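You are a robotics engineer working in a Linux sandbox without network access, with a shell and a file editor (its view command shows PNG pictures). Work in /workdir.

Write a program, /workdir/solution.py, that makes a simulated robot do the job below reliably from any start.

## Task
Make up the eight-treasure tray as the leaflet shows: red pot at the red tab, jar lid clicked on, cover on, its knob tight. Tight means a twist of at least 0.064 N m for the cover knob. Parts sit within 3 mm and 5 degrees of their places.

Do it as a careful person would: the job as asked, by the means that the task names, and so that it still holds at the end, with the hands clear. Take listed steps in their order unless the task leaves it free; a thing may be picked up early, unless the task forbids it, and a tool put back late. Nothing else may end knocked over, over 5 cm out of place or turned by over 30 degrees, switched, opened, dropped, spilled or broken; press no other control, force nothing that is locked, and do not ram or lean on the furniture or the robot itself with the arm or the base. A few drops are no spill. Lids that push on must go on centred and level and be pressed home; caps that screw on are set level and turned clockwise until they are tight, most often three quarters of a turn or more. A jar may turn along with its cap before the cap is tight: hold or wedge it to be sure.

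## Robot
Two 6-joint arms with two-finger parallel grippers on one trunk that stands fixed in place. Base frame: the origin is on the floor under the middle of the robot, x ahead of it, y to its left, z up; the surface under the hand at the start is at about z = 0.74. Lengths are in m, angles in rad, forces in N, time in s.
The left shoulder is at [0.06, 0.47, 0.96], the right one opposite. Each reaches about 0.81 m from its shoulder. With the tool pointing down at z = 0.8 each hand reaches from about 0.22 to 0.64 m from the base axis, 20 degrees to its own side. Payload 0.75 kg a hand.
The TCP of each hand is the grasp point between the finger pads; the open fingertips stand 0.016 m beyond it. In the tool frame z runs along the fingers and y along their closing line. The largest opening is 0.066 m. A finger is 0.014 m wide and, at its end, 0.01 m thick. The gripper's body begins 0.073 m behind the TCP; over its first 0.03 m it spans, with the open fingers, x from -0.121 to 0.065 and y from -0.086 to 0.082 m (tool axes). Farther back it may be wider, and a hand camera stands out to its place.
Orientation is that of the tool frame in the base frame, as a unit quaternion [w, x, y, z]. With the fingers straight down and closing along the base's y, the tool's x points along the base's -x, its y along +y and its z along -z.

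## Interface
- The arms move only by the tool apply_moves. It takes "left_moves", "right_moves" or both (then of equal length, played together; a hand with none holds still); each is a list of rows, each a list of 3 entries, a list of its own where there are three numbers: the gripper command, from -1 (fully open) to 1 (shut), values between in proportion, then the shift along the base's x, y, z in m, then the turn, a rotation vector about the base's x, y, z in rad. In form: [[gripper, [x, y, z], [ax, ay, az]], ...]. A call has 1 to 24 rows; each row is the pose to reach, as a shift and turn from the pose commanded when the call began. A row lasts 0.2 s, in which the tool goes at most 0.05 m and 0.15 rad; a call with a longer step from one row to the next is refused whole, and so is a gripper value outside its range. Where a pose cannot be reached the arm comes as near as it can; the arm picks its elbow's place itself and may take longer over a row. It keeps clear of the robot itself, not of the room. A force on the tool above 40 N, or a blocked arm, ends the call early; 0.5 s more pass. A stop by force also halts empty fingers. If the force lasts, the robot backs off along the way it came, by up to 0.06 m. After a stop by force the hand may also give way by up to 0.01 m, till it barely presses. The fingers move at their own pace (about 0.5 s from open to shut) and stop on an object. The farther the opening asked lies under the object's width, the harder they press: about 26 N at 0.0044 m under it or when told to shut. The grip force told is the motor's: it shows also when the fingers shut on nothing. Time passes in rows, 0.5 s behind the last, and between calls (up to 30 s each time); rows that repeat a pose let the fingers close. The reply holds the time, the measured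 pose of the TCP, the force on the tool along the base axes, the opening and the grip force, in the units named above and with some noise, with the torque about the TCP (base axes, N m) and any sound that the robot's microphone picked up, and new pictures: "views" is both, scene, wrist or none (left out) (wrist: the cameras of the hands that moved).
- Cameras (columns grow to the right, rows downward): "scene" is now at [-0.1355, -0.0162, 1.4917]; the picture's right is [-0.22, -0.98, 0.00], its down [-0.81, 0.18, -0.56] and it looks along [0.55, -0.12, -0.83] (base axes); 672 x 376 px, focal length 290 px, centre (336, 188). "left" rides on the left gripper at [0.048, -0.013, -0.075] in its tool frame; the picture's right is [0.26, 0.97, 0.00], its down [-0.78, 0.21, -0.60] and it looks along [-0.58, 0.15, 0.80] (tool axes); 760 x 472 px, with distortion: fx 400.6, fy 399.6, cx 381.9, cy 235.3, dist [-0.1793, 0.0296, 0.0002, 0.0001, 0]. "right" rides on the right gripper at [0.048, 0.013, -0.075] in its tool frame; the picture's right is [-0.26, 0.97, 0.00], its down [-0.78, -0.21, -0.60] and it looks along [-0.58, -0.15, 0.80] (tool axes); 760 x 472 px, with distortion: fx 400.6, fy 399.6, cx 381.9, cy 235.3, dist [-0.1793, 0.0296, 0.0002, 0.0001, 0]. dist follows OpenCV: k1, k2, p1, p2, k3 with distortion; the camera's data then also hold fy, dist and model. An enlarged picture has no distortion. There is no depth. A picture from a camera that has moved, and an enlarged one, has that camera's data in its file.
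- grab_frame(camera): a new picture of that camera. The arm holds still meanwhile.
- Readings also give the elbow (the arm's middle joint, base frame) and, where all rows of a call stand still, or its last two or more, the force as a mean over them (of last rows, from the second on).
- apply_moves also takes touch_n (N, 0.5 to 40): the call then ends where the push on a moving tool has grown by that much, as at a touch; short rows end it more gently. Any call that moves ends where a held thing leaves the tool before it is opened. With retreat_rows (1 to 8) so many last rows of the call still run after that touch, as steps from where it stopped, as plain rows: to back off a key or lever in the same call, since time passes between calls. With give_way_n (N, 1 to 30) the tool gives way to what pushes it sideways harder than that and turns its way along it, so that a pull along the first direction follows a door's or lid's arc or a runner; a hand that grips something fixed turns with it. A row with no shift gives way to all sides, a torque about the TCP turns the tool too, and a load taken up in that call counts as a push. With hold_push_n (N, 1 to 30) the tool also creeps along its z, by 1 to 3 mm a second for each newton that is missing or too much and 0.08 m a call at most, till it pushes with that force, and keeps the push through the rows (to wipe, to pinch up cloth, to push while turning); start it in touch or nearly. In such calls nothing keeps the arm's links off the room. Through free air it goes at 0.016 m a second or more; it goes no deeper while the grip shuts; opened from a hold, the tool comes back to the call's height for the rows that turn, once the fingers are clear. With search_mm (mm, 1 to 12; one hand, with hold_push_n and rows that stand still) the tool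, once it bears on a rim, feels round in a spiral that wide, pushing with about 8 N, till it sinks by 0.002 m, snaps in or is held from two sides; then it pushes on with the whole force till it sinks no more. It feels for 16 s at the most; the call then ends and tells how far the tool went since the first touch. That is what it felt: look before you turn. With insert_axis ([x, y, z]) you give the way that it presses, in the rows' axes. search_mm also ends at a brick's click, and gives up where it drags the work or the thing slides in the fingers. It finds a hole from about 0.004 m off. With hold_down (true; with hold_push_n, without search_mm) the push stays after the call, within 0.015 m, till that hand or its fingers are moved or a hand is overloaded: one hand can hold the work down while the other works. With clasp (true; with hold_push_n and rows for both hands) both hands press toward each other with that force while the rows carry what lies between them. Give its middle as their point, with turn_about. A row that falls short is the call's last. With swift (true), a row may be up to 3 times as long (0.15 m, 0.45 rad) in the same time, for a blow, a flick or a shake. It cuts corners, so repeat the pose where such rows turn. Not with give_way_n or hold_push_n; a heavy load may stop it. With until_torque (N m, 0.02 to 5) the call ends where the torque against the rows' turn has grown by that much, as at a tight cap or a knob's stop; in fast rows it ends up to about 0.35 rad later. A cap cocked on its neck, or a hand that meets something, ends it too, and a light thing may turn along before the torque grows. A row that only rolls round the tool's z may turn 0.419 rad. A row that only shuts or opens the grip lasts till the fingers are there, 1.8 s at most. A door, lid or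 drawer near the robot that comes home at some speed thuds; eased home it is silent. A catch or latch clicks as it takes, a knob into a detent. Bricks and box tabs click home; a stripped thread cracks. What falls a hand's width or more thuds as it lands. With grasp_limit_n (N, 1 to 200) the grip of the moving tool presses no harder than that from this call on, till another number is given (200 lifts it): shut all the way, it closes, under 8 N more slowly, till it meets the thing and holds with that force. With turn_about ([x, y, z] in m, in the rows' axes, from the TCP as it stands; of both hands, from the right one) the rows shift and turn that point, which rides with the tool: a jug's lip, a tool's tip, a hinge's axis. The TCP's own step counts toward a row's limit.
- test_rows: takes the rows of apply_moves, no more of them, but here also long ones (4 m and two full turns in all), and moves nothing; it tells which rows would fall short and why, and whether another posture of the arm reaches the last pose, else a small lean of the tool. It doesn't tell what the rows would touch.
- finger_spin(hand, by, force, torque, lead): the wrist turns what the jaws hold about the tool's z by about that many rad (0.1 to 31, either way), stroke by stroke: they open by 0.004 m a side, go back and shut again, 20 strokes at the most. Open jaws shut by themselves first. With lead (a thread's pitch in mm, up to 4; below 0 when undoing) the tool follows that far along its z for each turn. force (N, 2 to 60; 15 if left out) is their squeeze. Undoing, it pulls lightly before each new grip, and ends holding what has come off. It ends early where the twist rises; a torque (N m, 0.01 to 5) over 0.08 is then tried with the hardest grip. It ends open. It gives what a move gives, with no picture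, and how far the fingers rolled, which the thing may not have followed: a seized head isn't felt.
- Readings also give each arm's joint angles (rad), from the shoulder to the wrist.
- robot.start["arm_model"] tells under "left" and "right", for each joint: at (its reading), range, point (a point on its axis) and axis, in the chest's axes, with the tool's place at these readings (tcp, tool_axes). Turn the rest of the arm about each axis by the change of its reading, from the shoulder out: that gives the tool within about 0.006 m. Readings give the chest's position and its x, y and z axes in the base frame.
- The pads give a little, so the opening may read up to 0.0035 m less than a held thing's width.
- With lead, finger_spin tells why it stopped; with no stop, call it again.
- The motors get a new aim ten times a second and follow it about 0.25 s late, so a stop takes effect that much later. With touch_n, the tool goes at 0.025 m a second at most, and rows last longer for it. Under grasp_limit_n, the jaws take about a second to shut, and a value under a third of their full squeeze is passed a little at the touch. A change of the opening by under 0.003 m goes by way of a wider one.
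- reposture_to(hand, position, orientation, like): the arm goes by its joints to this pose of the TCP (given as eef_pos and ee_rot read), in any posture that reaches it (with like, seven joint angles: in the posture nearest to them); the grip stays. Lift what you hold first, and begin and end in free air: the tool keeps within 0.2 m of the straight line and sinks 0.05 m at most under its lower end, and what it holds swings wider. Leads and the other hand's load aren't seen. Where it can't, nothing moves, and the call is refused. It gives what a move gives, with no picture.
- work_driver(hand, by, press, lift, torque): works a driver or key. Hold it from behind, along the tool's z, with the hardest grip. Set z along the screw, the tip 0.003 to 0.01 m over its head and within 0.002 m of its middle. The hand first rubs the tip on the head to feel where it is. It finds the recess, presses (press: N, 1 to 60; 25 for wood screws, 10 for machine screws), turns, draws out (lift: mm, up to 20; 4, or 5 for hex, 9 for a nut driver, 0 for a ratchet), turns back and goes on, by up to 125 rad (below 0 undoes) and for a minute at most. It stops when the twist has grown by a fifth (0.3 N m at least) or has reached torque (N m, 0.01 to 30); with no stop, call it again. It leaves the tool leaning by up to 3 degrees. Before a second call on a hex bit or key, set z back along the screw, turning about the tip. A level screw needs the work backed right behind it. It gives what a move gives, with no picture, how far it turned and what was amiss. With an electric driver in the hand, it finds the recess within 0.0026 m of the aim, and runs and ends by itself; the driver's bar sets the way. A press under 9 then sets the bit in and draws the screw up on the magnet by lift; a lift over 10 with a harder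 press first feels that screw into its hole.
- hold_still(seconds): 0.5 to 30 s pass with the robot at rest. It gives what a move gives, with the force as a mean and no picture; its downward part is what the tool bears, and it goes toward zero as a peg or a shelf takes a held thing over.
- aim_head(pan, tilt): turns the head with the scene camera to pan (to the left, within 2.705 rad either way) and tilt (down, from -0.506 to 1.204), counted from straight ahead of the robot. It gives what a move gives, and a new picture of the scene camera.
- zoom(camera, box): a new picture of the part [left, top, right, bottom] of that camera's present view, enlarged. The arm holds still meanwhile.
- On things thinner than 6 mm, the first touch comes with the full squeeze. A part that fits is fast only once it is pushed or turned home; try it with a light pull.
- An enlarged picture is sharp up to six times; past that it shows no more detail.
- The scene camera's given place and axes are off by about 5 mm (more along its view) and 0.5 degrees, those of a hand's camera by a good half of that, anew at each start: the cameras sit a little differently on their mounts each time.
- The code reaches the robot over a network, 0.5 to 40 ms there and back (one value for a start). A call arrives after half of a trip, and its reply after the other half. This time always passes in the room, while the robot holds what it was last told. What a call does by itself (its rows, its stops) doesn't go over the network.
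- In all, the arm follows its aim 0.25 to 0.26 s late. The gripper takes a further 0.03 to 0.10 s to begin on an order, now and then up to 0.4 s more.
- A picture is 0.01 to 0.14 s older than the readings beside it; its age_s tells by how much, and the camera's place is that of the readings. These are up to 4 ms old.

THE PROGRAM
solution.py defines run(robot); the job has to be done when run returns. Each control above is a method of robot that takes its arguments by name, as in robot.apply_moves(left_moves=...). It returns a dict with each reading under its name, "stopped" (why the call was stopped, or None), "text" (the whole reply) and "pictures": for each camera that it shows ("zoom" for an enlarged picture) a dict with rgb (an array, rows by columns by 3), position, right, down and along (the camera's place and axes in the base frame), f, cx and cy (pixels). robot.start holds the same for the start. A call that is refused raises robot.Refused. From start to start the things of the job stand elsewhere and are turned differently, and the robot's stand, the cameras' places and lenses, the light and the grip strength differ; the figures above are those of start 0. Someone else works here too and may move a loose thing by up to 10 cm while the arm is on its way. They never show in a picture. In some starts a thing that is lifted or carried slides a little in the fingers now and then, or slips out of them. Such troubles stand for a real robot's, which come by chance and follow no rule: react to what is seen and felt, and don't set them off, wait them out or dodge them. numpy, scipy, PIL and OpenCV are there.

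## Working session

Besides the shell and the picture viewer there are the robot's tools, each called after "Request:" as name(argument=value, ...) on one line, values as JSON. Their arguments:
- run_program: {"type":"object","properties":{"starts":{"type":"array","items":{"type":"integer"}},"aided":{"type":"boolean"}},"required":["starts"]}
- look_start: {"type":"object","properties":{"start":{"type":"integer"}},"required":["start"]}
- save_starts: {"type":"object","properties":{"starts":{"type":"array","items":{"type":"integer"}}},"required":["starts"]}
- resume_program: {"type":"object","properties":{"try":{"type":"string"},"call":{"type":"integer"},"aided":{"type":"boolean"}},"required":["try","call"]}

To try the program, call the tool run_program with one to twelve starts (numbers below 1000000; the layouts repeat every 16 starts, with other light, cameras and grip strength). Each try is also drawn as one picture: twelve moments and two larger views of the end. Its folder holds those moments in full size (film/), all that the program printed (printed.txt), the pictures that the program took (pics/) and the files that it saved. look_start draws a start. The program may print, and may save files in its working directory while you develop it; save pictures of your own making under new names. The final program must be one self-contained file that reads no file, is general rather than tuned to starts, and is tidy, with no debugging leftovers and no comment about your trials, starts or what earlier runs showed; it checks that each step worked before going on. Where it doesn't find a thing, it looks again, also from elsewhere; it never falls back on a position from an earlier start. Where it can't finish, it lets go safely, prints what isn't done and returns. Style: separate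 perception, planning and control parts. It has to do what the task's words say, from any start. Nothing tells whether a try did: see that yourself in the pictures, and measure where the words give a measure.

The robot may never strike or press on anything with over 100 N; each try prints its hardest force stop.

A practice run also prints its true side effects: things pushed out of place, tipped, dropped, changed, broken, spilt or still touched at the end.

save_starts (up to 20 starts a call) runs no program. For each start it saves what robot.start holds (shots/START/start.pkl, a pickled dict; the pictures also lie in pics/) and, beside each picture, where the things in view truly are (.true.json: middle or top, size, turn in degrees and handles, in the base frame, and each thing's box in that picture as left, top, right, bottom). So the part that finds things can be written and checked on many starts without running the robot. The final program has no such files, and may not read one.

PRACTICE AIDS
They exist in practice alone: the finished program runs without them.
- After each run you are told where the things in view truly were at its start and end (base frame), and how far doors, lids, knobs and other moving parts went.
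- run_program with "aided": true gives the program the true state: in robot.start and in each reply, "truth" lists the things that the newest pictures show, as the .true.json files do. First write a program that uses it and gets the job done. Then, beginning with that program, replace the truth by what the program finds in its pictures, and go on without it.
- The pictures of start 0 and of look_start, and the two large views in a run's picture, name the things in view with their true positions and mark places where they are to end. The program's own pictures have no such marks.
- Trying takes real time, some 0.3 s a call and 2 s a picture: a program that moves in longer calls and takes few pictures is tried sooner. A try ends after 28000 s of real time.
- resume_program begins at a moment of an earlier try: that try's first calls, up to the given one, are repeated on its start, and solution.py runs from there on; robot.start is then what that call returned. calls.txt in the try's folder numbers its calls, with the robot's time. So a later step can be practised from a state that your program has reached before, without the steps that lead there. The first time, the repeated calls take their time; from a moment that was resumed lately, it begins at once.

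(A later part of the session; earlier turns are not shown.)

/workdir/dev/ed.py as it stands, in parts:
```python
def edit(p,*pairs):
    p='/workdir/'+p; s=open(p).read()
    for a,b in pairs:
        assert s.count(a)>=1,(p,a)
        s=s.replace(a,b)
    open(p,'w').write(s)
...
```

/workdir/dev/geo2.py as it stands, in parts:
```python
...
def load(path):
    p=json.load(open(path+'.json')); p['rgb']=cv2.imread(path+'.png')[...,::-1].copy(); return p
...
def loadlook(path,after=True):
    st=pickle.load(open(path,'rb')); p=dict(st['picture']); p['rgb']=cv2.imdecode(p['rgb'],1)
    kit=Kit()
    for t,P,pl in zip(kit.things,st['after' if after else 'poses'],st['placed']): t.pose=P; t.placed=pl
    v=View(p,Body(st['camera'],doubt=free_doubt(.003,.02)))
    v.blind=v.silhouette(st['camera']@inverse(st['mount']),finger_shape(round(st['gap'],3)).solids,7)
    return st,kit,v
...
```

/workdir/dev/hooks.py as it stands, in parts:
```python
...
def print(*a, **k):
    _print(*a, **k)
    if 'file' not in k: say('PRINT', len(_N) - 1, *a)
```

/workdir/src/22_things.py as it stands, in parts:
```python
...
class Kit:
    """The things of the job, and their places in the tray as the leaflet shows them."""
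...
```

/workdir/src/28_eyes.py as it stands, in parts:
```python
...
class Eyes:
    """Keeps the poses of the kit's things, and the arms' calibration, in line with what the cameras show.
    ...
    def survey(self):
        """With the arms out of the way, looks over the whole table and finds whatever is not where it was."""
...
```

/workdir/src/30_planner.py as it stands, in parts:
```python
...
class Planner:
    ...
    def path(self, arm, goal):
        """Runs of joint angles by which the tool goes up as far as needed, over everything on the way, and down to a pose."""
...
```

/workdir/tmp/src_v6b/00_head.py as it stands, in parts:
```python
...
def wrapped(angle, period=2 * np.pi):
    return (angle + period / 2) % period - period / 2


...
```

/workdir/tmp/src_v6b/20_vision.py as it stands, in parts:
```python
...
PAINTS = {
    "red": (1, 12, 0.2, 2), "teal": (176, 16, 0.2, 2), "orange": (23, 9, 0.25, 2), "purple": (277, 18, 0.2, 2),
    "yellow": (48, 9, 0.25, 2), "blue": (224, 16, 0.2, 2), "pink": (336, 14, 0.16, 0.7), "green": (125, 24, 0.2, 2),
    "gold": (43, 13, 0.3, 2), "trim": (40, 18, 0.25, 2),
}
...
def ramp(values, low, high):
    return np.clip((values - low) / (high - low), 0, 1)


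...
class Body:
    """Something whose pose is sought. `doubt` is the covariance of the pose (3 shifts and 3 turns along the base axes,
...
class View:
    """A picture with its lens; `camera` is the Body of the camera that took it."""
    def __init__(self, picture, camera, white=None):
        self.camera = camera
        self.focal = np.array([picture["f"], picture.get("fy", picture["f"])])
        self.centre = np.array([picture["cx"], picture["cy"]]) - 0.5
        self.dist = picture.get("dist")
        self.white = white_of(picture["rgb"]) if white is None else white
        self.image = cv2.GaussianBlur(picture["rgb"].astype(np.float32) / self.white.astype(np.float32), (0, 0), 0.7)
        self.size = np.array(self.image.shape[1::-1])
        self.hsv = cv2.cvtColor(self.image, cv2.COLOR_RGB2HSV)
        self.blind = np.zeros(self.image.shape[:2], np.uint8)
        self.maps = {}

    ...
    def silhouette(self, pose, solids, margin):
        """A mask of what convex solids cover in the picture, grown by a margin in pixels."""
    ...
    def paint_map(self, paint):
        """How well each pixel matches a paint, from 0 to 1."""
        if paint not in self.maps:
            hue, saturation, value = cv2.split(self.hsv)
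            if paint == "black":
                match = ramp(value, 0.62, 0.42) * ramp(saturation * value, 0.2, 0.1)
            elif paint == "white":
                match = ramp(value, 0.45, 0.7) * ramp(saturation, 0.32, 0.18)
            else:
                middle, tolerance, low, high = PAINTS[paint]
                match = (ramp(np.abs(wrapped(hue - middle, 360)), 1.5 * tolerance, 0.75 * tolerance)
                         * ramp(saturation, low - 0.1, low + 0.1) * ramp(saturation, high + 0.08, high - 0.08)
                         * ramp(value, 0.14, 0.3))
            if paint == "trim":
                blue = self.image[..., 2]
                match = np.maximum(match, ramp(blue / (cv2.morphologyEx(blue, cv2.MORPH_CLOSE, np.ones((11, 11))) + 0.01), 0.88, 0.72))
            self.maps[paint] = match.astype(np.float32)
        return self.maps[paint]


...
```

View /workdir/tmp/a.png

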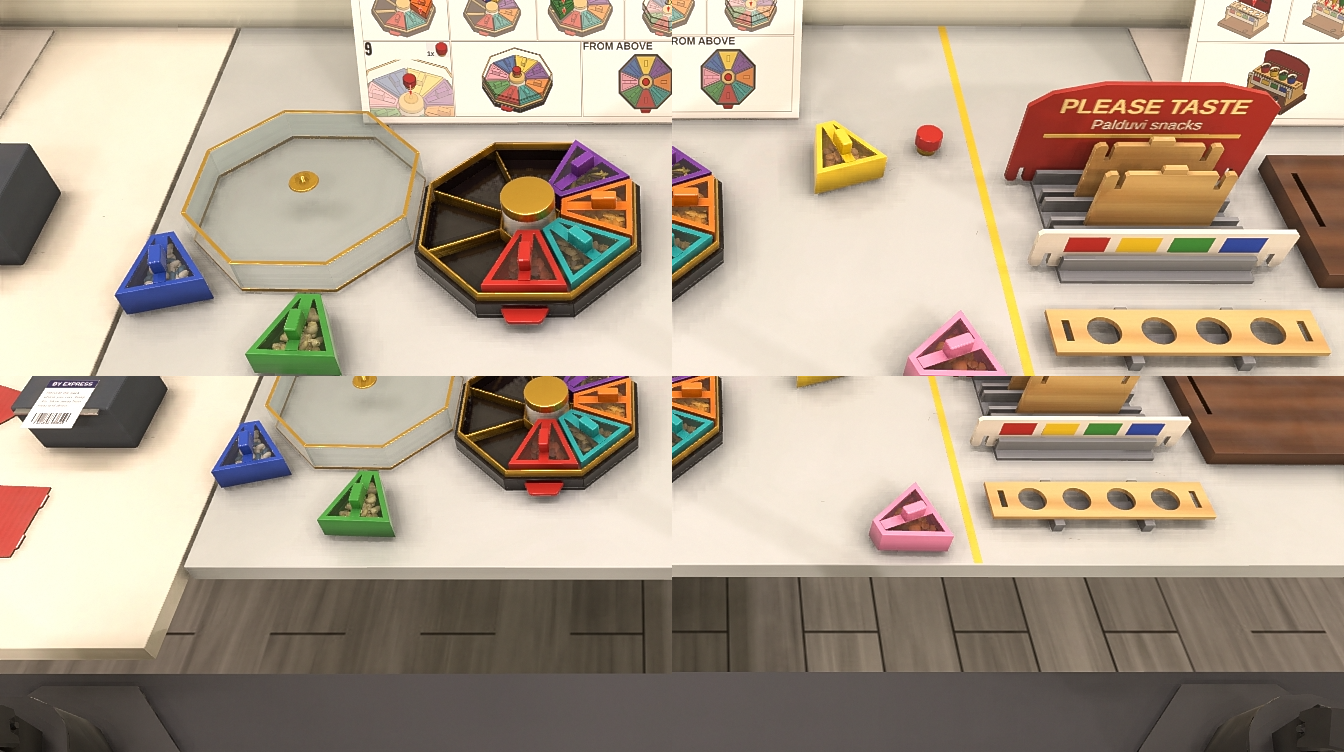

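```bash
cd /workdir; export OMP_NUM_THREADS=1 OPENBLAS_NUM_THREADS=1; cat > dev/a5.py <<'E'
exec(open('/workdir/dev/geo2.py').read())
import re
def stats(v,t):
    m=cv2.erode(v.silhouette(t.pose,t.shape.solids[:1],0),np.ones((3,3)))>0
    m&=v.blind==0
    if m.sum()<500: return None
    h,s,val=v.hsv[m].T; mid=PAINTS[t.blot[0]][0]; d=wrapped(h-mid,360); k=(s>0.15)&(val>0.55*np.percentile(val,90))&(abs(d)<40)
    if k.sum()<200: return None
    return np.percentile(d[k],[10,50,90]), np.percentile(s[k],[10,50]), np.mean(v.paint_map(t.blot[0])[m][k])
for f in sorted(glob.glob('runs/02[78]*/survey9.pkl')):
    st=pickle.load(open(f,'rb')); kit=Kit()
    for t,P in zip(kit.things,st['after']): t.pose=P
    head=Body(st['head'][0]); views=[View(dict(z,rgb=cv2.imdecode(z['rgb'],1)),head) for z in st['zooms'][:4]]
    out=[]
    for t in kit.pots:
        r=[x for v in views if (x:=stats(v,t))]
        if r: x=r[0]; out.append('%s %3.0f..%3.0f s%.2f m%.2f'%(t.name[:3],x[0][0],x[0][2],x[1][0],x[2]))
    print(f[5:17],views[0].white.round(),' | '.join(out))
print()
for d in sorted(glob.glob('runs/02[578]*')):
    rows=collections.defaultdict(list)
    for f in sorted(glob.glob(d+'/look*.pkl'))[:70:5]:
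        st,kit,v=loadlook(f); v=View(dict(st['picture'],rgb=cv2.imdecode(st['picture']['rgb'],1)),v.camera,st['white'])
        for t in kit.pots:
            if t.pose is not None and not t.placed and (x:=stats(v,t)): rows[t.name].append([x[0][0],x[0][2],x[1][0],x[2]])
    print(d[5:],' | '.join('%s %3.0f..%3.0f s%.2f m%.2f'%(t.name[:3],*np.median(rows[t.name],axis=0)) for t in kit.pots if rows[t.name]))
E
python3 dev/a5.py
```

```text
027_start65/ [194. 199. 190.] red   0..  2 s0.59 m1.00 | tea   4..  6 s0.50 m0.99 | ora  -3..  5 s0.56 m0.97 | pur  -9.. -5 s0.46 m1.00 | yel  -4..  1 s0.52 m0.95 | blu   3..  5 s0.55 m0.99 | pin  -1..  4 s0.36 m0.98 | gre -11..  0 s0.23 m0.90
027_start68/ [225. 215. 194.] red   0..  2 s0.58 m0.99 | tea   4..  7 s0.54 m0.99 | ora   0..  5 s0.63 m0.97 | pur  -9.. -6 s0.48 m0.99 | yel  -4..  3 s0.53 m0.94 | blu   3..  5 s0.56 m0.99 | pin  -7..  4 s0.30 m0.98 | gre -13.. -4 s0.41 m0.95
027_start86/ [207. 191. 170.] red   1..  3 s0.60 m1.00 | tea   5..  7 s0.55 m1.00 | ora  -2..  3 s0.44 m0.97 | pur  -6.. -4 s0.44 m0.99 | yel  -4..  2 s0.67 m0.95 | blu   4..  6 s0.55 m0.99 | pin  -4..  8 s0.31 m0.98 | gre -13.. -7 s0.38 m0.97
027_start88/ [198. 193. 178.] red   0..  2 s0.58 m1.00 | tea   5..  7 s0.54 m0.99 | ora  -2..  3 s0.62 m0.98 | pur  -8.. -5 s0.46 m1.00 | yel  -3..  3 s0.62 m0.94 | blu   4..  6 s0.53 m0.99 | pin  -5..  7 s0.29 m0.97 | gre -11.. -5 s0.37 m0.97
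027_start91/ [192. 193. 182.] red   1..  2 s0.60 m1.00 | tea   4..  7 s0.28 m0.96 | ora  -1..  3 s0.65 m0.98 | pur  -8.. -6 s0.49 m1.00 | yel  -5..  0 s0.50 m0.98 | blu   3..  5 s0.54 m0.99 | pin  -1..  5 s0.35 m0.98 | gre -10.. -4 s0.40 m0.97
027_start92/ [194. 190. 183.] red  -0..  2 s0.56 m0.99 | tea   6..  8 s0.50 m0.99 | ora  -3..  4 s0.49 m0.98 | pur  -9.. -4 s0.45 m0.98 | yel  -4..  3 s0.51 m0.93 | blu   3..  6 s0.50 m0.99 | pin  -6..  3 s0.31 m0.97 | gre -11.. -4 s0.37 m0.96
028_start100 [205. 196. 180.] red   0..  3 s0.61 m1.00 | tea   5..  7 s0.54 m1.00 | ora  -2..  6 s0.65 m0.99 | pur  -3.. -1 s0.48 m0.99 | yel  -5.. 12 s0.51 m0.74 | blu   4..  7 s0.50 m0.98 | pin -24..  5 s0.23 m0.70 | gre -17.. -9 s0.41 m0.95
028_start56/ [168. 153. 138.] red   1..  3 s0.60 m1.00 | tea   5..  7 s0.55 m0.99 | ora  -1..  4 s0.66 m0.98 | pur  -8.. -6 s0.48 m1.00 | yel  -3..  1 s0.69 m0.96 | blu   4..  6 s0.54 m0.99 | pin  -2..  8 s0.30 m0.97 | gre -14.. -5 s0.40 m0.95
028_start71/ [192. 194. 186.] red   0..  2 s0.61 m1.00 | tea   6..  7 s0.55 m0.99 | ora  -1..  2 s0.64 m0.97 | pur  -8.. -5 s0.47 m0.99 | yel  -3..  1 s0.64 m0.97 | blu   4..  5 s0.54 m0.99 | pin  -2..  4 s0.36 m0.98 | gre -11.. -5 s0.41 m0.95
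028_start73/ [144. 140. 130.] red   1..  3 s0.64 m1.00 | tea   4..  8 s0.55 m0.99 | ora  -1..  2 s0.71 m0.98 | pur  -8.. -5 s0.52 m0.99 | yel  -4..  0 s0.55 m0.99 | blu   4..  8 s0.31 m0.96 | pin  -1..  4 s0.36 m0.98 | gre -13.. -5 s0.41 m0.95
028_start81/ [176. 160. 136.] red   1..  3 s0.61 m1.00 | tea   4..  7 s0.51 m0.99 | ora  -3..  5 s0.57 m0.97 | pur  -7.. -5 s0.47 m0.99 | yel  -4..  1 s0.54 m0.95 | blu   4..  7 s0.53 m0.99 | pin  -3..  6 s0.36 m0.97 | gre -15.. -6 s0.25 m0.91

025_start70 red  -3..  2 s0.44 m0.98 | tea   4..  9 s0.40 m0.98 | ora  -0..  4 s0.65 m0.98 | pur  -9.. -5 s0.40 m0.97 | yel  -5.. -0 s0.53 m0.94 | blu   3..  7 s0.42 m0.99 | pin  -2..  6 s0.33 m0.98 | gre  -8.. -4 s0.45 m0.98
025_start72 red  -1..  3 s0.46 m0.99 | tea   1..  8 s0.43 m0.98 | ora  -2..  3 s0.59 m0.98 | pur  -7.. -3 s0.40 m0.99 | yel  -6.. -1 s0.50 m0.95 | blu   4..  8 s0.34 m0.98 | pin  -2..  5 s0.39 m0.97 | gre -11.. -6 s0.36 m0.94
025_start74 red  -4.. -0 s0.45 m0.97 | tea   0.. 11 s0.35 m0.98 | ora  -1..  4 s0.66 m0.98 | pur -10.. -6 s0.47 m0.98 | yel  -4.. -0 s0.51 m0.98 | blu   4..  7 s0.39 m0.99 | pin  -4..  4 s0.37 m0.99 | gre -11.. -1 s0.34 m0.97
025_start76 red  -3..  2 s0.31 m0.97 | tea   3.. 13 s0.36 m0.96 | ora  -1..  3 s0.68 m1.00 | pur  -7.. -3 s0.38 m0.98 | yel -12..  4 s0.32 m0.75 | blu   5.. 13 s0.40 m0.91 | pin  -7..  4 s0.33 m0.95 | gre -12.. -7 s0.34 m0.95
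025_start77 red  -1..  3 s0.51 m1.00 | tea   5..  7 s0.44 m0.98 | ora  -3..  6 s0.49 m0.97 | pur  -8.. -4 s0.46 m0.99 | yel  -6..  0 s0.53 m0.93 | blu   4..  6 s0.30 m0.96 | pin  -6..  2 s0.35 m0.95 | gre  -9.. -4 s0.37 m0.92
025_start78 red  -1..  2 s0.36 m0.99 | tea   2..  9 s0.30 m0.94 | ora  -3..  5 s0.50 m0.97 | pur  -9.. -5 s0.28 m0.95 | yel  -5..  1 s0.48 m0.92 | blu   4..  7 s0.47 m0.99 | pin   0..  6 s0.39 m0.99 | gre -10.. -6 s0.41 m0.92
027_start65 red  -1..  3 s0.48 m0.99 | tea   4..  7 s0.45 m0.98 | ora  -2..  3 s0.60 m0.97 | pur  -7.. -3 s0.45 m0.96 | yel  -5.. -2 s0.36 m0.92 | blu   5..  6 s0.48 m0.99 | pin  -0..  6 s0.32 m0.99 | gre -12.. -6 s0.30 m0.95
027_start68 red   1..  5 s0.36 m0.96 | tea   0..  6 s0.35 m0.98 | ora  -3..  5 s0.63 m0.98 | pur  -8.. -3 s0.29 m0.97 | yel  -4..  4 s0.53 m0.94 | blu   4..  8 s0.34 m0.98 | pin   4..  7 s0.23 m0.95 | gre -12.. -6 s0.19 m0.79
027_start86 red  -2..  3 s0.44 m0.98 | tea   3..  9 s0.34 m0.99 | ora  -4..  3 s0.60 m0.98 | pur  -6.. -3 s0.39 m0.98 | yel  -7..  0 s0.51 m0.94 | blu   5.. 22 s0.29 m0.85 | pin  -2..  6 s0.37 m0.99 | gre -14.. -9 s0.40 m0.97
027_start88 red   0..  3 s0.41 m0.99 | tea   3..  7 s0.39 m0.98 | ora  -5..  4 s0.51 m0.95 | pur  -6.. -3 s0.43 m0.99 | yel  -9.. -0 s0.53 m0.88 | blu   5..  9 s0.28 m0.95 | pin  -1..  7 s0.37 m0.99 | gre -12.. -8 s0.36 m0.92
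027_start91 red  -2..  2 s0.45 m0.99 | tea   4..  8 s0.26 m0.95 | ora  -5..  3 s0.48 m0.97 | pur  -9.. -4 s0.33 m0.96 | yel  -6.. -1 s0.51 m0.92 | blu   4..  8 s0.42 m0.99 | pin  -2..  5 s0.35 m0.99 | gre  -7.. -0 s0.28 m0.92
027_start92 red  -1..  3 s0.52 m0.99 | tea   3..  7 s0.51 m1.00 | ora  -1..  3 s0.69 m0.98 | pur  -9.. -6 s0.47 m0.99 | yel  -3..  2 s0.50 m0.96 | blu   3..  6 s0.56 m1.00 | pin  -2..  6 s0.37 m0.99 | gre  -5..  2 s0.37 m0.98
028_start100 red  -1..  2 s0.32 m0.97 | tea   1..  4 s0.39 m0.93 | ora  -3..  4 s0.42 m0.94 | pur  -7.. -3 s0.28 m0.96 | yel  -5..  3 s0.44 m0.94 | blu   4.. 13 s0.30 m0.94 | pin  -2..  8 s0.32 m0.97 | gre -14.. -5 s0.35 m0.94
028_start56 red  -1..  3 s0.41 m0.99 | tea   4..  8 s0.44 m0.99 | ora  -1..  3 s0.61 m0.97 | pur  -9.. -3 s0.38 m0.98 | yel  -7.. -1 s0.40 m0.95 | blu   4..  7 s0.42 m1.00 | pin  -3..  3 s0.37 m0.97 | gre  -9.. -3 s0.31 m0.92
028_start59 red  -1..  2 s0.44 m0.98 | tea   4..  8 s0.19 m0.89 | ora  -4..  6 s0.53 m0.96 | pur  -7.. -3 s0.30 m0.95 | yel  -5.. 12 s0.38 m0.77 | blu   4..  8 s0.36 m0.99 | pin   3..  6 s0.32 m0.94 | gre -10.. -7 s0.28 m0.95
028_start71 red  -3..  1 s0.45 m0.99 | tea   6..  9 s0.40 m0.99 | ora  -1..  2 s0.68 m0.97 | pur  -7.. -3 s0.31 m0.95 | yel  -5.. -0 s0.50 m0.95 | blu   5..  7 s0.32 m0.97 | pin  -1..  6 s0.35 m0.97 | gre -12.. -4 s0.33 m0.96
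028_start73 red  -2..  2 s0.46 m0.99 | tea   5.. 10 s0.25 m0.91 | ora  -2..  4 s0.55 m0.97 | pur  -8.. -4 s0.41 m0.99 | yel  -5..  0 s0.54 m0.96 | blu   4..  7 s0.43 m0.99 | pin  -3..  4 s0.36 m0.99 | gre  -7.. -3 s0.45 m0.99
028_start81 red  -0..  4 s0.49 m0.99 | tea   3..  7 s0.28 m0.97 | ora  -2..  3 s0.57 m0.97 | pur  -5.. -2 s0.41 m0.97 | yel  -5..  2 s0.46 m0.95 | blu   5..  7 s0.36 m0.95 | pin  -4..  7 s0.32 m0.95 | gre -12.. -7 s0.34 m0.95
```

```bash
cd /workdir; export OMP_NUM_THREADS=1 OPENBLAS_NUM_THREADS=1; python3 - <<'E'
import sys; sys.path.insert(0,'dev'); from ed import *
edit('src/20_vision.py',
('''        self.blind = np.zeros(self.image.shape[:2], np.uint8)
''','''        self.clipped = cv2.GaussianBlur(ramp(picture["rgb"][..., 0].astype(np.float32), 240, 250), (0, 0), 0.7)
        self.blind = np.zeros(self.image.shape[:2], np.uint8)
'''),
('''        """How well each pixel matches a paint, from 0 to 1."""''','''        """How well each pixel matches a paint, from 0 to 1. Where the picture's red is clipped, hues lie farther from red."""'''),
('''                match = (ramp(np.abs(wrapped(hue - middle, 360)), 1.5 * tolerance, 0.75 * tolerance)
''','''                from_red = wrapped(hue - middle, 360) * np.sign(180 - middle)
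                match = (ramp(np.abs(from_red - np.clip(from_red, 0, 16 * self.clipped)), 1.5 * tolerance, 0.75 * tolerance)
'''))
E
python3 dev/a5.py | grep -E "028_start100|028_start59|025_start76"; cat > dev/a6.py <<'E'
exec(open('/workdir/dev/geo2.py').read())
import types,re
for d in sys.argv[1:]:
    st=pickle.load(open(f'runs/{d}/survey9.pkl','rb')); kit=Kit(); zooms=[dict(z,rgb=cv2.imdecode(z['rgb'],1)) for z in st['zooms']]; it=iter(zooms)
    eyes=Eyes(types.SimpleNamespace(call=lambda *a,**k:{'pictures':{'zoom':next(it)}}),kit); eyes.head=Body(st['head'][0],doubt=st['head'][1]); eyes.head_picture=st['head'][2]|dict(rgb=np.full(st['head'][2]['rgb'],128,np.uint8))
    f=eyes.find; eyes.find=lambda *a:print(d,' '.join('%s:%.2f'%(t.name[:3],v) for t,v in f(*a).items())); eyes.survey()
E
python3 dev/a6.py 028_start100 028_start71 027_start68; python3 dev/lk.py runs/028_start100 1 2 80 84 || cat dev/lk.py
```

```text
028_start100 [205. 196. 180.] red   0..  3 s0.61 m1.00 | tea   5..  7 s0.54 m1.00 | ora  -2..  6 s0.65 m0.99 | pur  -3.. -1 s0.48 m0.99 | yel  -5.. 12 s0.51 m0.92 | blu   4..  7 s0.50 m0.98 | pin -24..  5 s0.23 m0.91 | gre -17.. -9 s0.41 m0.95
025_start76 red  -3..  2 s0.31 m0.97 | tea   3.. 13 s0.36 m0.96 | ora  -1..  3 s0.68 m1.00 | pur  -7.. -3 s0.38 m0.98 | yel -12..  4 s0.32 m0.75 | blu   5.. 13 s0.40 m0.91 | pin  -7..  4 s0.33 m0.95 | gre -12.. -7 s0.34 m0.95
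028_start100 red  -1..  2 s0.32 m0.97 | tea   1..  4 s0.39 m0.93 | ora  -3..  4 s0.42 m0.94 | pur  -7.. -3 s0.28 m0.96 | yel  -5..  3 s0.44 m0.94 | blu   4.. 13 s0.30 m0.94 | pin  -2..  8 s0.32 m0.97 | gre -14.. -5 s0.35 m0.94
028_start59 red  -1..  2 s0.44 m0.98 | tea   4..  8 s0.19 m0.89 | ora  -4..  6 s0.53 m0.96 | pur  -7.. -3 s0.30 m0.95 | yel  -5.. 12 s0.38 m0.93 | blu   4..  8 s0.36 m0.99 | pin   3..  6 s0.32 m0.95 | gre -10.. -7 s0.28 m0.95
028_start100 tra:0.93 red:0.90 tea:0.99 ora:0.96 pur:1.00 yel:0.99 blu:0.94 pin:0.99 gre:1.00 cov:1.00 see:0.75 jar:1.00 cov:0.98
028_start71 tra:0.83 red:1.00 tea:1.00 ora:1.00 pur:0.85 yel:1.00 blu:0.99 pin:0.85 gre:0.98 cov:0.91 see:0.80 jar:1.00 cov:0.68
027_start68 tra:0.86 red:0.92 tea:1.00 ora:1.00 pur:1.00 yel:0.99 blu:0.98 pin:1.00 gre:0.98 cov:0.99 see:0.82 jar:0.85 cov:0.96
import sys,cv2,numpy as np
d=sys.argv[1]; ims=[cv2.imread('/workdir/runs/%s/look%03d.jpg'%(d,int(i))) for i in sys.argv[2:]]
h=max(im.shape[0] for im in ims); ims=[np.pad(im,((0,h-im.shape[0]),(0,0),(0,0))) for im in ims]
if len(ims)%2: ims.append(0*ims[0])
cv2.imwrite('/workdir/tmp/a.png',np.vstack([np.hstack(ims[k:k+2]) for k in range(0,len(ims),2)]))[ WARN:0@0.014] global loadsave.cpp:275 findDecoder imread_('/workdir/runs/runs/028_start100/look001.jpg'): can't open/read file: check file path/integrity
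[ WARN:0@0.014] global loadsave.cpp:275 findDecoder imread_('/workdir/runs/runs/028_start100/look002.jpg'): can't open/read file: check file path/integrity
[ WARN:0@0.014] global loadsave.cpp:275 findDecoder imread_('/workdir/runs/runs/028_start100/look080.jpg'): can't open/read file: check file path/integrity
[ WARN:0@0.014] global loadsave.cpp:275 findDecoder imread_('/workdir/runs/runs/028_start100/look084.jpg'): can't open/read file: check file path/integrity
Traceback (most recent call last):
  File "/workdir/dev/lk.py", line 3, in <module>
    h=max(im.shape[0] for im in ims); ims=[np.pad(im,((0,h-im.shape[0]),(0,0),(0,0))) for im in ims]
  File "/workdir/dev/lk.py", line 3, in <genexpr>
    h=max(im.shape[0] for im in ims); ims=[np.pad(im,((0,h-im.shape[0]),(0,0),(0,0))) for im in ims]
          ^^^^^^^^
AttributeError: 'NoneType' object has no attribute 'shape'
```

View /workdir/tmp/a.png

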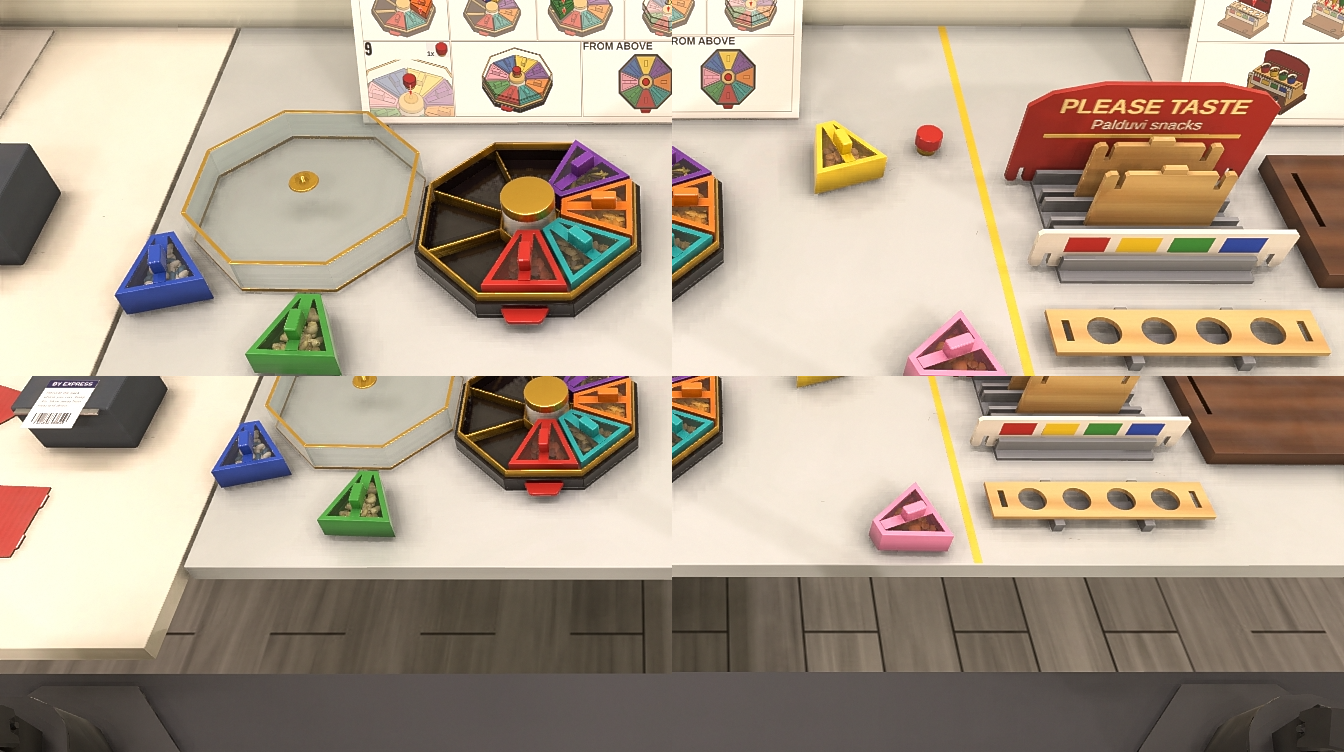

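```bash
cd /workdir; python3 dev/lk.py 028_start100 1 2 80 84; sed -n 276,320p runs/028_start100/dev.txt | cut -c1-230; grep -h "look00[12] " runs/02[5-8]*/dev.txt | cut -c1-220
```

```text
      yellow pot est [ 680.3 -135.2    0.9] [-0.3 -0.5 19.7] true ([0.681, -0.152, 0.767], -71.0, 1, [0.741, 0.793])
  look077 t=634 right corr [ 0.6 -1.  -0.4] [-0.3  0.  -0. ] sd [1.  0.8 0.5] tra:79/102 ora:86/93 pur:143/155 yel:115/130  0.3s
  glance [] 0.2s
[458] let_go 
  look078 t=651 right corr [ 0.1 -0.5  0.8] [-0.1  0.2 -0.3] sd [1.  0.8 0.2] tra:49/50 tea:86/87 ora:136/136 pur:31/31 yel:165/181  0.3s
    let_go done gap 27.9 F [3.5, 2.2, -1.6] rel [-0.5 -0.5 -0. ] [ 0. -0.  0.]
      yellow pot est [576.9 -82.7  -0. ] [ 0. -0. 15.] true ([0.578, -0.098, 0.765], -76.0, 0, [0.74, 0.791])
PRINT 462 Could not set the pink pot upright: no way found to pick up the pink pot.
[462] get_clear 
  find 4 ['cover knob 0.50 False'] 0.0s
[470] survey 1.9s
      pink pot est [ 407.8 -226.6   10.2] [  41.3 -137.2   34.2] true ([0.393, -0.232, 0.765], 21.0, 0, [0.74, 0.791])
      cover knob est None true ([0.708, -0.261, 0.753], 36.0, 0, [0.74, 0.766])
PRINT 470 Could not set the pink pot upright: no way found to pick up the pink pot.
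[470] get_clear 
  find 4 ['cover knob 0.50 False'] 0.0s
[474] survey 1.9s
      pink pot est [ 411.6 -229.     3.6] [  42.4 -139.    33.2] true ([0.393, -0.232, 0.765], 21.0, 0, [0.74, 0.791])
      cover knob est None true ([0.708, -0.261, 0.753], 36.0, 0, [0.74, 0.766])
  look079 t=674 right corr [-5.7 -5.  -5. ] [-1.2  1.4 -0.1] sd [1.1 1.2 1.7] pin:37/75  0.2s
  find 1 ['pink pot 0.85 [ 378.8 -224.2    0. ] [  0.    0.  112.4]'] 0.3s
[476] take 
[476] reach yellow pot right lean -15 [451.5 -80.2   0. ] [  0.   0. 150.]
  look080 t=683 right corr [ 1.2 -1.1  6.2] [-0.5 -0.8  0.5] sd [1.1 0.9 0.4] red:19/110 tea:51/121 ora:56/171 pur:1/79 yel:119/123 AMISS ['tray'] 0.6s
  glance ['pink pot'] 0.5s
      pink pot est [ 391.2 -218.2    0. ] [  0.    0.  111.4] true ([0.393, -0.232, 0.765], 21.0, 0, [0.74, 0.791])
PRINT 480 Planning anew: the pink pot has been moved.
[480] take 
[480] reach yellow pot right lean -15 [451.5 -80.2   0. ] [  0.   0. 150.]
  look081 t=685 right corr [0.6 0.1 0.6] [-0.1 -0.3  0.1] sd [1.1 0.8 0.4] red:23/121 tea:51/131 ora:57/170 pur:2/72 yel:111/115 AMISS ['tray'] 0.5s
  glance [] 0.2s
  look082 t=688 right corr [-0.1  0.1  0.1] [0.1 0.  0.1] sd [1.1 0.8 0.3] tra:0/50 red:0/12 tea:48/77 ora:57/135 pur:0/22 yel:84/91  0.4s
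    settle 3.5 -> [ 0.2 -0.8 -2.1 -3.7 -2.2 -0.4] in 3
    settle 1.2 -> [ 0.6  0.2  2.5 -0.2 -3.3 -2. ] in 0
  look083 t=694 right corr [-0.2 -0.  -0. ] [0. 0. 0.] sd [1.2 0.9 0.9] tea:23/40 ora:29/75 yel:67/69 AMISS ['tray'] 0.4s
    take done gap 11.4 F [1.7, 1.1, 5.3] 
      yellow pot est [576.  -88.5  -0.3] [-0.3  0.4 15.8] true ([0.579, -0.099, 0.765], -76.0, 0, [0.74, 0.791])
  look084 t=708 right corr [-0.6  3.3 -2.2] [ 0.7  0.1 -0.3] sd [0.7 0.7 0.8] tea:4/68 ora:27/46 yel:70/70 pin:129/150 AMISS ['tray'] 0.6s
  glance [] 0.2s
[508] let_go 
  look085 t=723 right corr [-0.1 -0.   0.9] [ 0.1 -0.1  0. ] sd [0.7 0.6 0.4] tea:2/67 ora:25/51 yel:117/117 pin:131/154 AMISS ['tray'] 0.4s
  glance [] 0.2s
    let_go done gap 28.3 F [0.6, 0.7, -1.1] rel [ 0.5 -0.5 -0. ] [-0.  -0.   0.1]
      yellow pot est [451.3 -79.6  -0. ] [  0.   -0.  150.1] true ([0.457, -0.093, 0.765], 59.0, 0, [0.74, 0.791])
[513] take 
  look001 t=16 left corr [ 5.2 -4.6 -1.6] [ 1.  -1.8 -0.2] sd [0.5 0.6 0.3] tra:253/274 ora:100/102 pur:40/40 gre:162/167 cov:548/557  1.0s
  look002 t=25 right corr [ 5.3 -1.7 -0.8] [-2.4 -2.8  6.8] sd [0.6 0.7 0.5] tra:132/170 red:12/12 tea:219/220 yel:156/202 blu:15/15 pin:79/83 jar:116/153 lid:16/16 kno:79/81  0.8s
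  look001 t=18 left corr [ 2.6  6.1 -0.8] [ 2.3 -0.4  0.4] sd [0.5 0.5 0.3] tra:173/233 ora:215/215 pur:40/40 gre:87/101 cov:571/621  0.8s
  look002 t=26 right corr [ 1.9  2.6 -0.2] [-3.3 -3.3  5.2] sd [0.6 0.7 0.5] tra:150/213 red:11/11 tea:219/220 yel:155/194 pin:21/21 jar:55/73 lid:38/38 kno:79/82  0.8s
  look001 t=15 left corr [ 8.8  8.2 -0.5] [-0.8  1.5 -2. ] sd [0.4 0.5 0.3] tra:287/313 red:13/13 tea:57/76 ora:148/148 pur:61/63 blu:24/35 gre:174/179 cov:483/491  0.9s
  look002 t=23 right corr [ 8.1  4.5 -0.2] [1.1 1.8 0.9] sd [0.6 0.8 0.6] tra:72/89 red:21/21 tea:146/161 yel:161/167 blu:34/34 pin:69/69 jar:122/152 lid:23/23 kno:84/87  0.8s
  look001 t=18 left corr [  4.2 -12.1  -0.2] [ 1.3 -3.2 -0.1] sd [0.5 0.6 0.3] tra:240/288 ora:111/111 pur:25/25 gre:95/110 cov:540/594  0.8s
  look002 t=26 right corr [  5.3 -10.2  -0.9] [-0.6  0.5 -0. ] sd [0.7 0.7 0.5] tra:122/169 red:18/19 tea:196/220 pin:33/71 jar:105/152 kno:82/85 AMISS ['yellow pot'] 0.8s
  look001 t=15 left corr [ 2.4  3.9 -1.7] [ 1.8 -1.  -3.4] sd [0.4 0.5 0.3] tra:221/268 red:21/24 ora:120/133 pur:18/18 blu:27/29 gre:107/124 cov:546/593  0.9s
  look002 t=23 right corr [-0.1  6.8 -0. ] [ 1.1 -0.1 -3.2] sd [0.6 0.8 0.6] tra:73/163 red:12/13 tea:195/198 yel:223/224 pin:155/163 lid:48/48 kno:87/88 AMISS ['seed jar'] 0.8s
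  look001 t=19 left corr [ 5.9 -7.  -1.3] [-1.4 -1.5 -3.7] sd [0.4 0.5 0.3] tra:185/223 ora:153/156 pur:11/11 blu:30/32 gre:63/66 cov:569/587  0.9s
  look002 t=27 right corr [ 7.2 -2.3 -0.6] [1.  1.  1.6] sd [0.5 0.6 0.3] tra:252/295 red:34/34 tea:137/140 yel:199/200 blu:32/35 pin:153/158 cov:15/15 jar:114/154 kno:61/63  1.1s
  look001 t=217 left corr [1.  0.9 0.6] [-0.1  0.1  0.2] sd [0.5 0.5 0.3] tra:310/371 red:240/270 tea:284/292 pur:220/220 yel:269/321 blu:111/342 pin:78/90 gre:108/109 cov:243/282 kno:41/47 AMISS ['orange pot'] 1.7s
  look002 t=223 left corr [ 0.  -0.3  0.2] [ 0.1 -0.  -0. ] sd [0.4 0.4 0.2] tra:306/365 red:230/260 tea:271/280 pur:234/234 yel:270/322 blu:328/329 pin:88/97 gre:108/109 cov:244/281 kno:39/44 AMISS ['orange pot'] 1.2s
  look001 t=16 left corr [ 6.4 -0.9  0.8] [-1.9  0.9  1.7] sd [0.4 0.5 0.3] tra:215/268 tea:18/18 ora:194/201 pur:50/51 blu:22/22 gre:101/142 cov:498/531  0.7s
  look002 t=24 right corr [ 6.3 -1.9 -1.6] [ 0.3  0.8 -0.1] sd [0.5 0.6 0.4] tra:162/212 red:11/11 tea:177/183 yel:170/171 blu:21/21 pin:120/127 jar:123/153 kno:84/86  0.7s
  look001 t=15 left corr [13.  -9.4 -0.6] [-3.8  2.8  5.6] sd [1.6 3.9 1.6] tra:274/279 AMISS ['red pot', 'orange pot', 'purple pot', 'blue pot', 'green pot', 'cover'] 0.8s
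  look002 t=23 right corr [19.5 -7.   0. ] [-2.7 -1.7  1.6] sd [0.7 1.1 0.7] red:62/112 tea:219/220 yel:214/215 pin:180/183 jar:103/154 lid:48/48 kno:84/87 AMISS ['blue pot'] 0.7s
  look001 t=18 left corr [ 1.1 -2.6 -2.2] [ 1.  -1.7  0. ] sd [0.4 0.5 0.3] tra:269/288 ora:115/118 pur:57/57 gre:169/191 cov:554/577  1.0s
  look002 t=26 right corr [ 3.5  0.  -0.9] [-2.5 -2.7  7.1] sd [0.8 1.5 1. ] red:7/18 tea:219/220 yel:218/220 blu:18/26 pin:75/91 kno:78/82 AMISS ['tray', 'seed jar'] 0.7s
  look001 t=16 left corr [ 1.3  8.6 -0.5] [ 2.3 -0.2  1.1] sd [0.5 0.5 0.3] tra:170/239 ora:215/216 pur:37/37 gre:81/82 cov:540/609  0.7s
  look002 t=24 right corr [ 4.4  5.7 -0. ] [-3.4 -3.4  6. ] sd [0.6 0.8 0.6] tra:138/215 red:11/11 tea:214/220 yel:218/220 pin:20/21 lid:37/37 kno:76/81 AMISS ['seed jar'] 0.8s
  look001 t=15 left corr [ 0.1 -0.8  0.2] [-0.4  0.6 -0.7] sd [0.5 0.6 0.3] tra:162/184 ora:224/225 pur:12/12 gre:55/59 cov:561/574  0.8s
  look002 t=23 right corr [-1.5 -6.   1.3] [2.4 3.5 2.4] sd [0.5 0.6 0.3] tra:218/282 red:52/57 tea:95/98 pur:21/21 yel:168/170 blu:35/43 pin:189/197 jar:115/153 kno:15/15  1.1s
  look001 t=16 left corr [-6.8 -4.5  0.5] [ 1.4 -3.3 -0.2] sd [0.5 0.6 0.3] tra:242/286 ora:92/92 pur:22/22 gre:94/107 cov:559/620  0.6s
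  look002 t=24 right corr [-7.  -1.2 -0.7] [-1.   0.6 -0.5] sd [0.6 0.6 0.4] tra:125/173 red:20/23 tea:199/220 yel:211/220 blu:14/14 pin:84/92 jar:117/153 kno:82/85  0.6s
  look001 t=16 left corr [-1.2 12.5  0.2] [-4.2  2.8  4.7] sd [1.4 1.2 1. ] red:110/133 pur:88/163 blu:159/160 AMISS ['tray', 'orange pot', 'green pot', 'cover'] 1.3s
  look002 t=25 right corr [ 1.2 12.9 -2.2] [-2.7 -2.2  2.1] sd [0.7 1.  0.6] tra:28/38 red:110/111 tea:218/220 yel:213/214 pin:179/183 jar:88/154 lid:48/48 kno:84/87 AMISS ['blue pot'] 1.1s
  look001 t=18 left corr [ 1.7  1.9 -0.5] [ 2.4 -0.2  0.6] sd [0.5 0.5 0.3] tra:179/245 ora:215/216 pur:42/42 gre:89/105 cov:551/615  1.0s
  look002 t=27 right corr [ 1.7 -4.3 -0.1] [-3.4 -3.4  5.4] sd [1.1 2.  0.7] red:0/13 tea:219/220 yel:219/220 blu:1/17 kno:78/81 AMISS ['tray', 'pink pot', 'seed jar', 'jar lid'] 0.9s
  look001 t=16 left corr [ 6.   6.7 -0.5] [-0.2  0.4 -0.8] sd [0.4 0.5 0.3] tra:137/174 ora:222/225 pur:14/16 blu:24/25 gre:55/61 cov:541/562  0.9s
  look002 t=24 right corr [1.9 1.4 0.5] [2.3 3.1 2.2] sd [0.6 0.8 0.5] tra:216/266 red:48/54 tea:89/91 pur:21/21 blu:36/39 jar:115/153 AMISS ['yellow pot', 'pink pot'] 1.1s
  look001 t=17 left corr [-4.4 -2.6 -0.9] [-3.6  1.3  1.4] sd [0.6 1.  0.5] tra:206/212 red:78/87 tea:45/45 ora:70/138 pur:126/130 blu:80/87 pin:15/20 AMISS ['green pot', 'cover'] 1.3s
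  look002 t=26 right corr [-0.6 -3.1  0.6] [0.3 0.7 3. ] sd [0.6 0.7 0.5] tra:87/126 red:60/66 tea:214/217 yel:215/224 blu:91/93 pin:154/154 jar:95/119 lid:37/37 kno:46/47  1.2s
  look001 t=19 left corr [13.  -3.2 -0.9] [ 1.  -2.5 -1.5] sd [0.4 0.5 0.4] tra:200/205 red:76/86 tea:10/12 ora:169/169 pur:102/106 blu:102/102 gre:141/174 cov:468/472  1.1s
  look002 t=27 right corr [9.8 2.5 2.3] [3.3 0.8 2.9] sd [0.5 0.7 0.5] tra:103/144 red:82/87 tea:220/220 pur:22/25 yel:223/228 blu:129/131 pin:129/130 jar:126/153 lid:36/36 kno:85/87  1.0s
  look001 t=18 left corr [-0.3 -1.9  0.7] [-2.   0.8  2.3] sd [0.5 0.5 0.3] tra:201/267 tea:14/14 ora:191/199 pur:40/42 blu:17/23 gre:107/133 cov:477/534  1.2s
  look002 t=26 right corr [ 2.9 -1.4 -3. ] [0.3 0.9 0.4] sd [0.6 0.6 0.4] tra:168/210 red:13/15 tea:181/183 yel:169/171 blu:30/30 pin:140/144 jar:113/153 kno:84/87  1.2s
```

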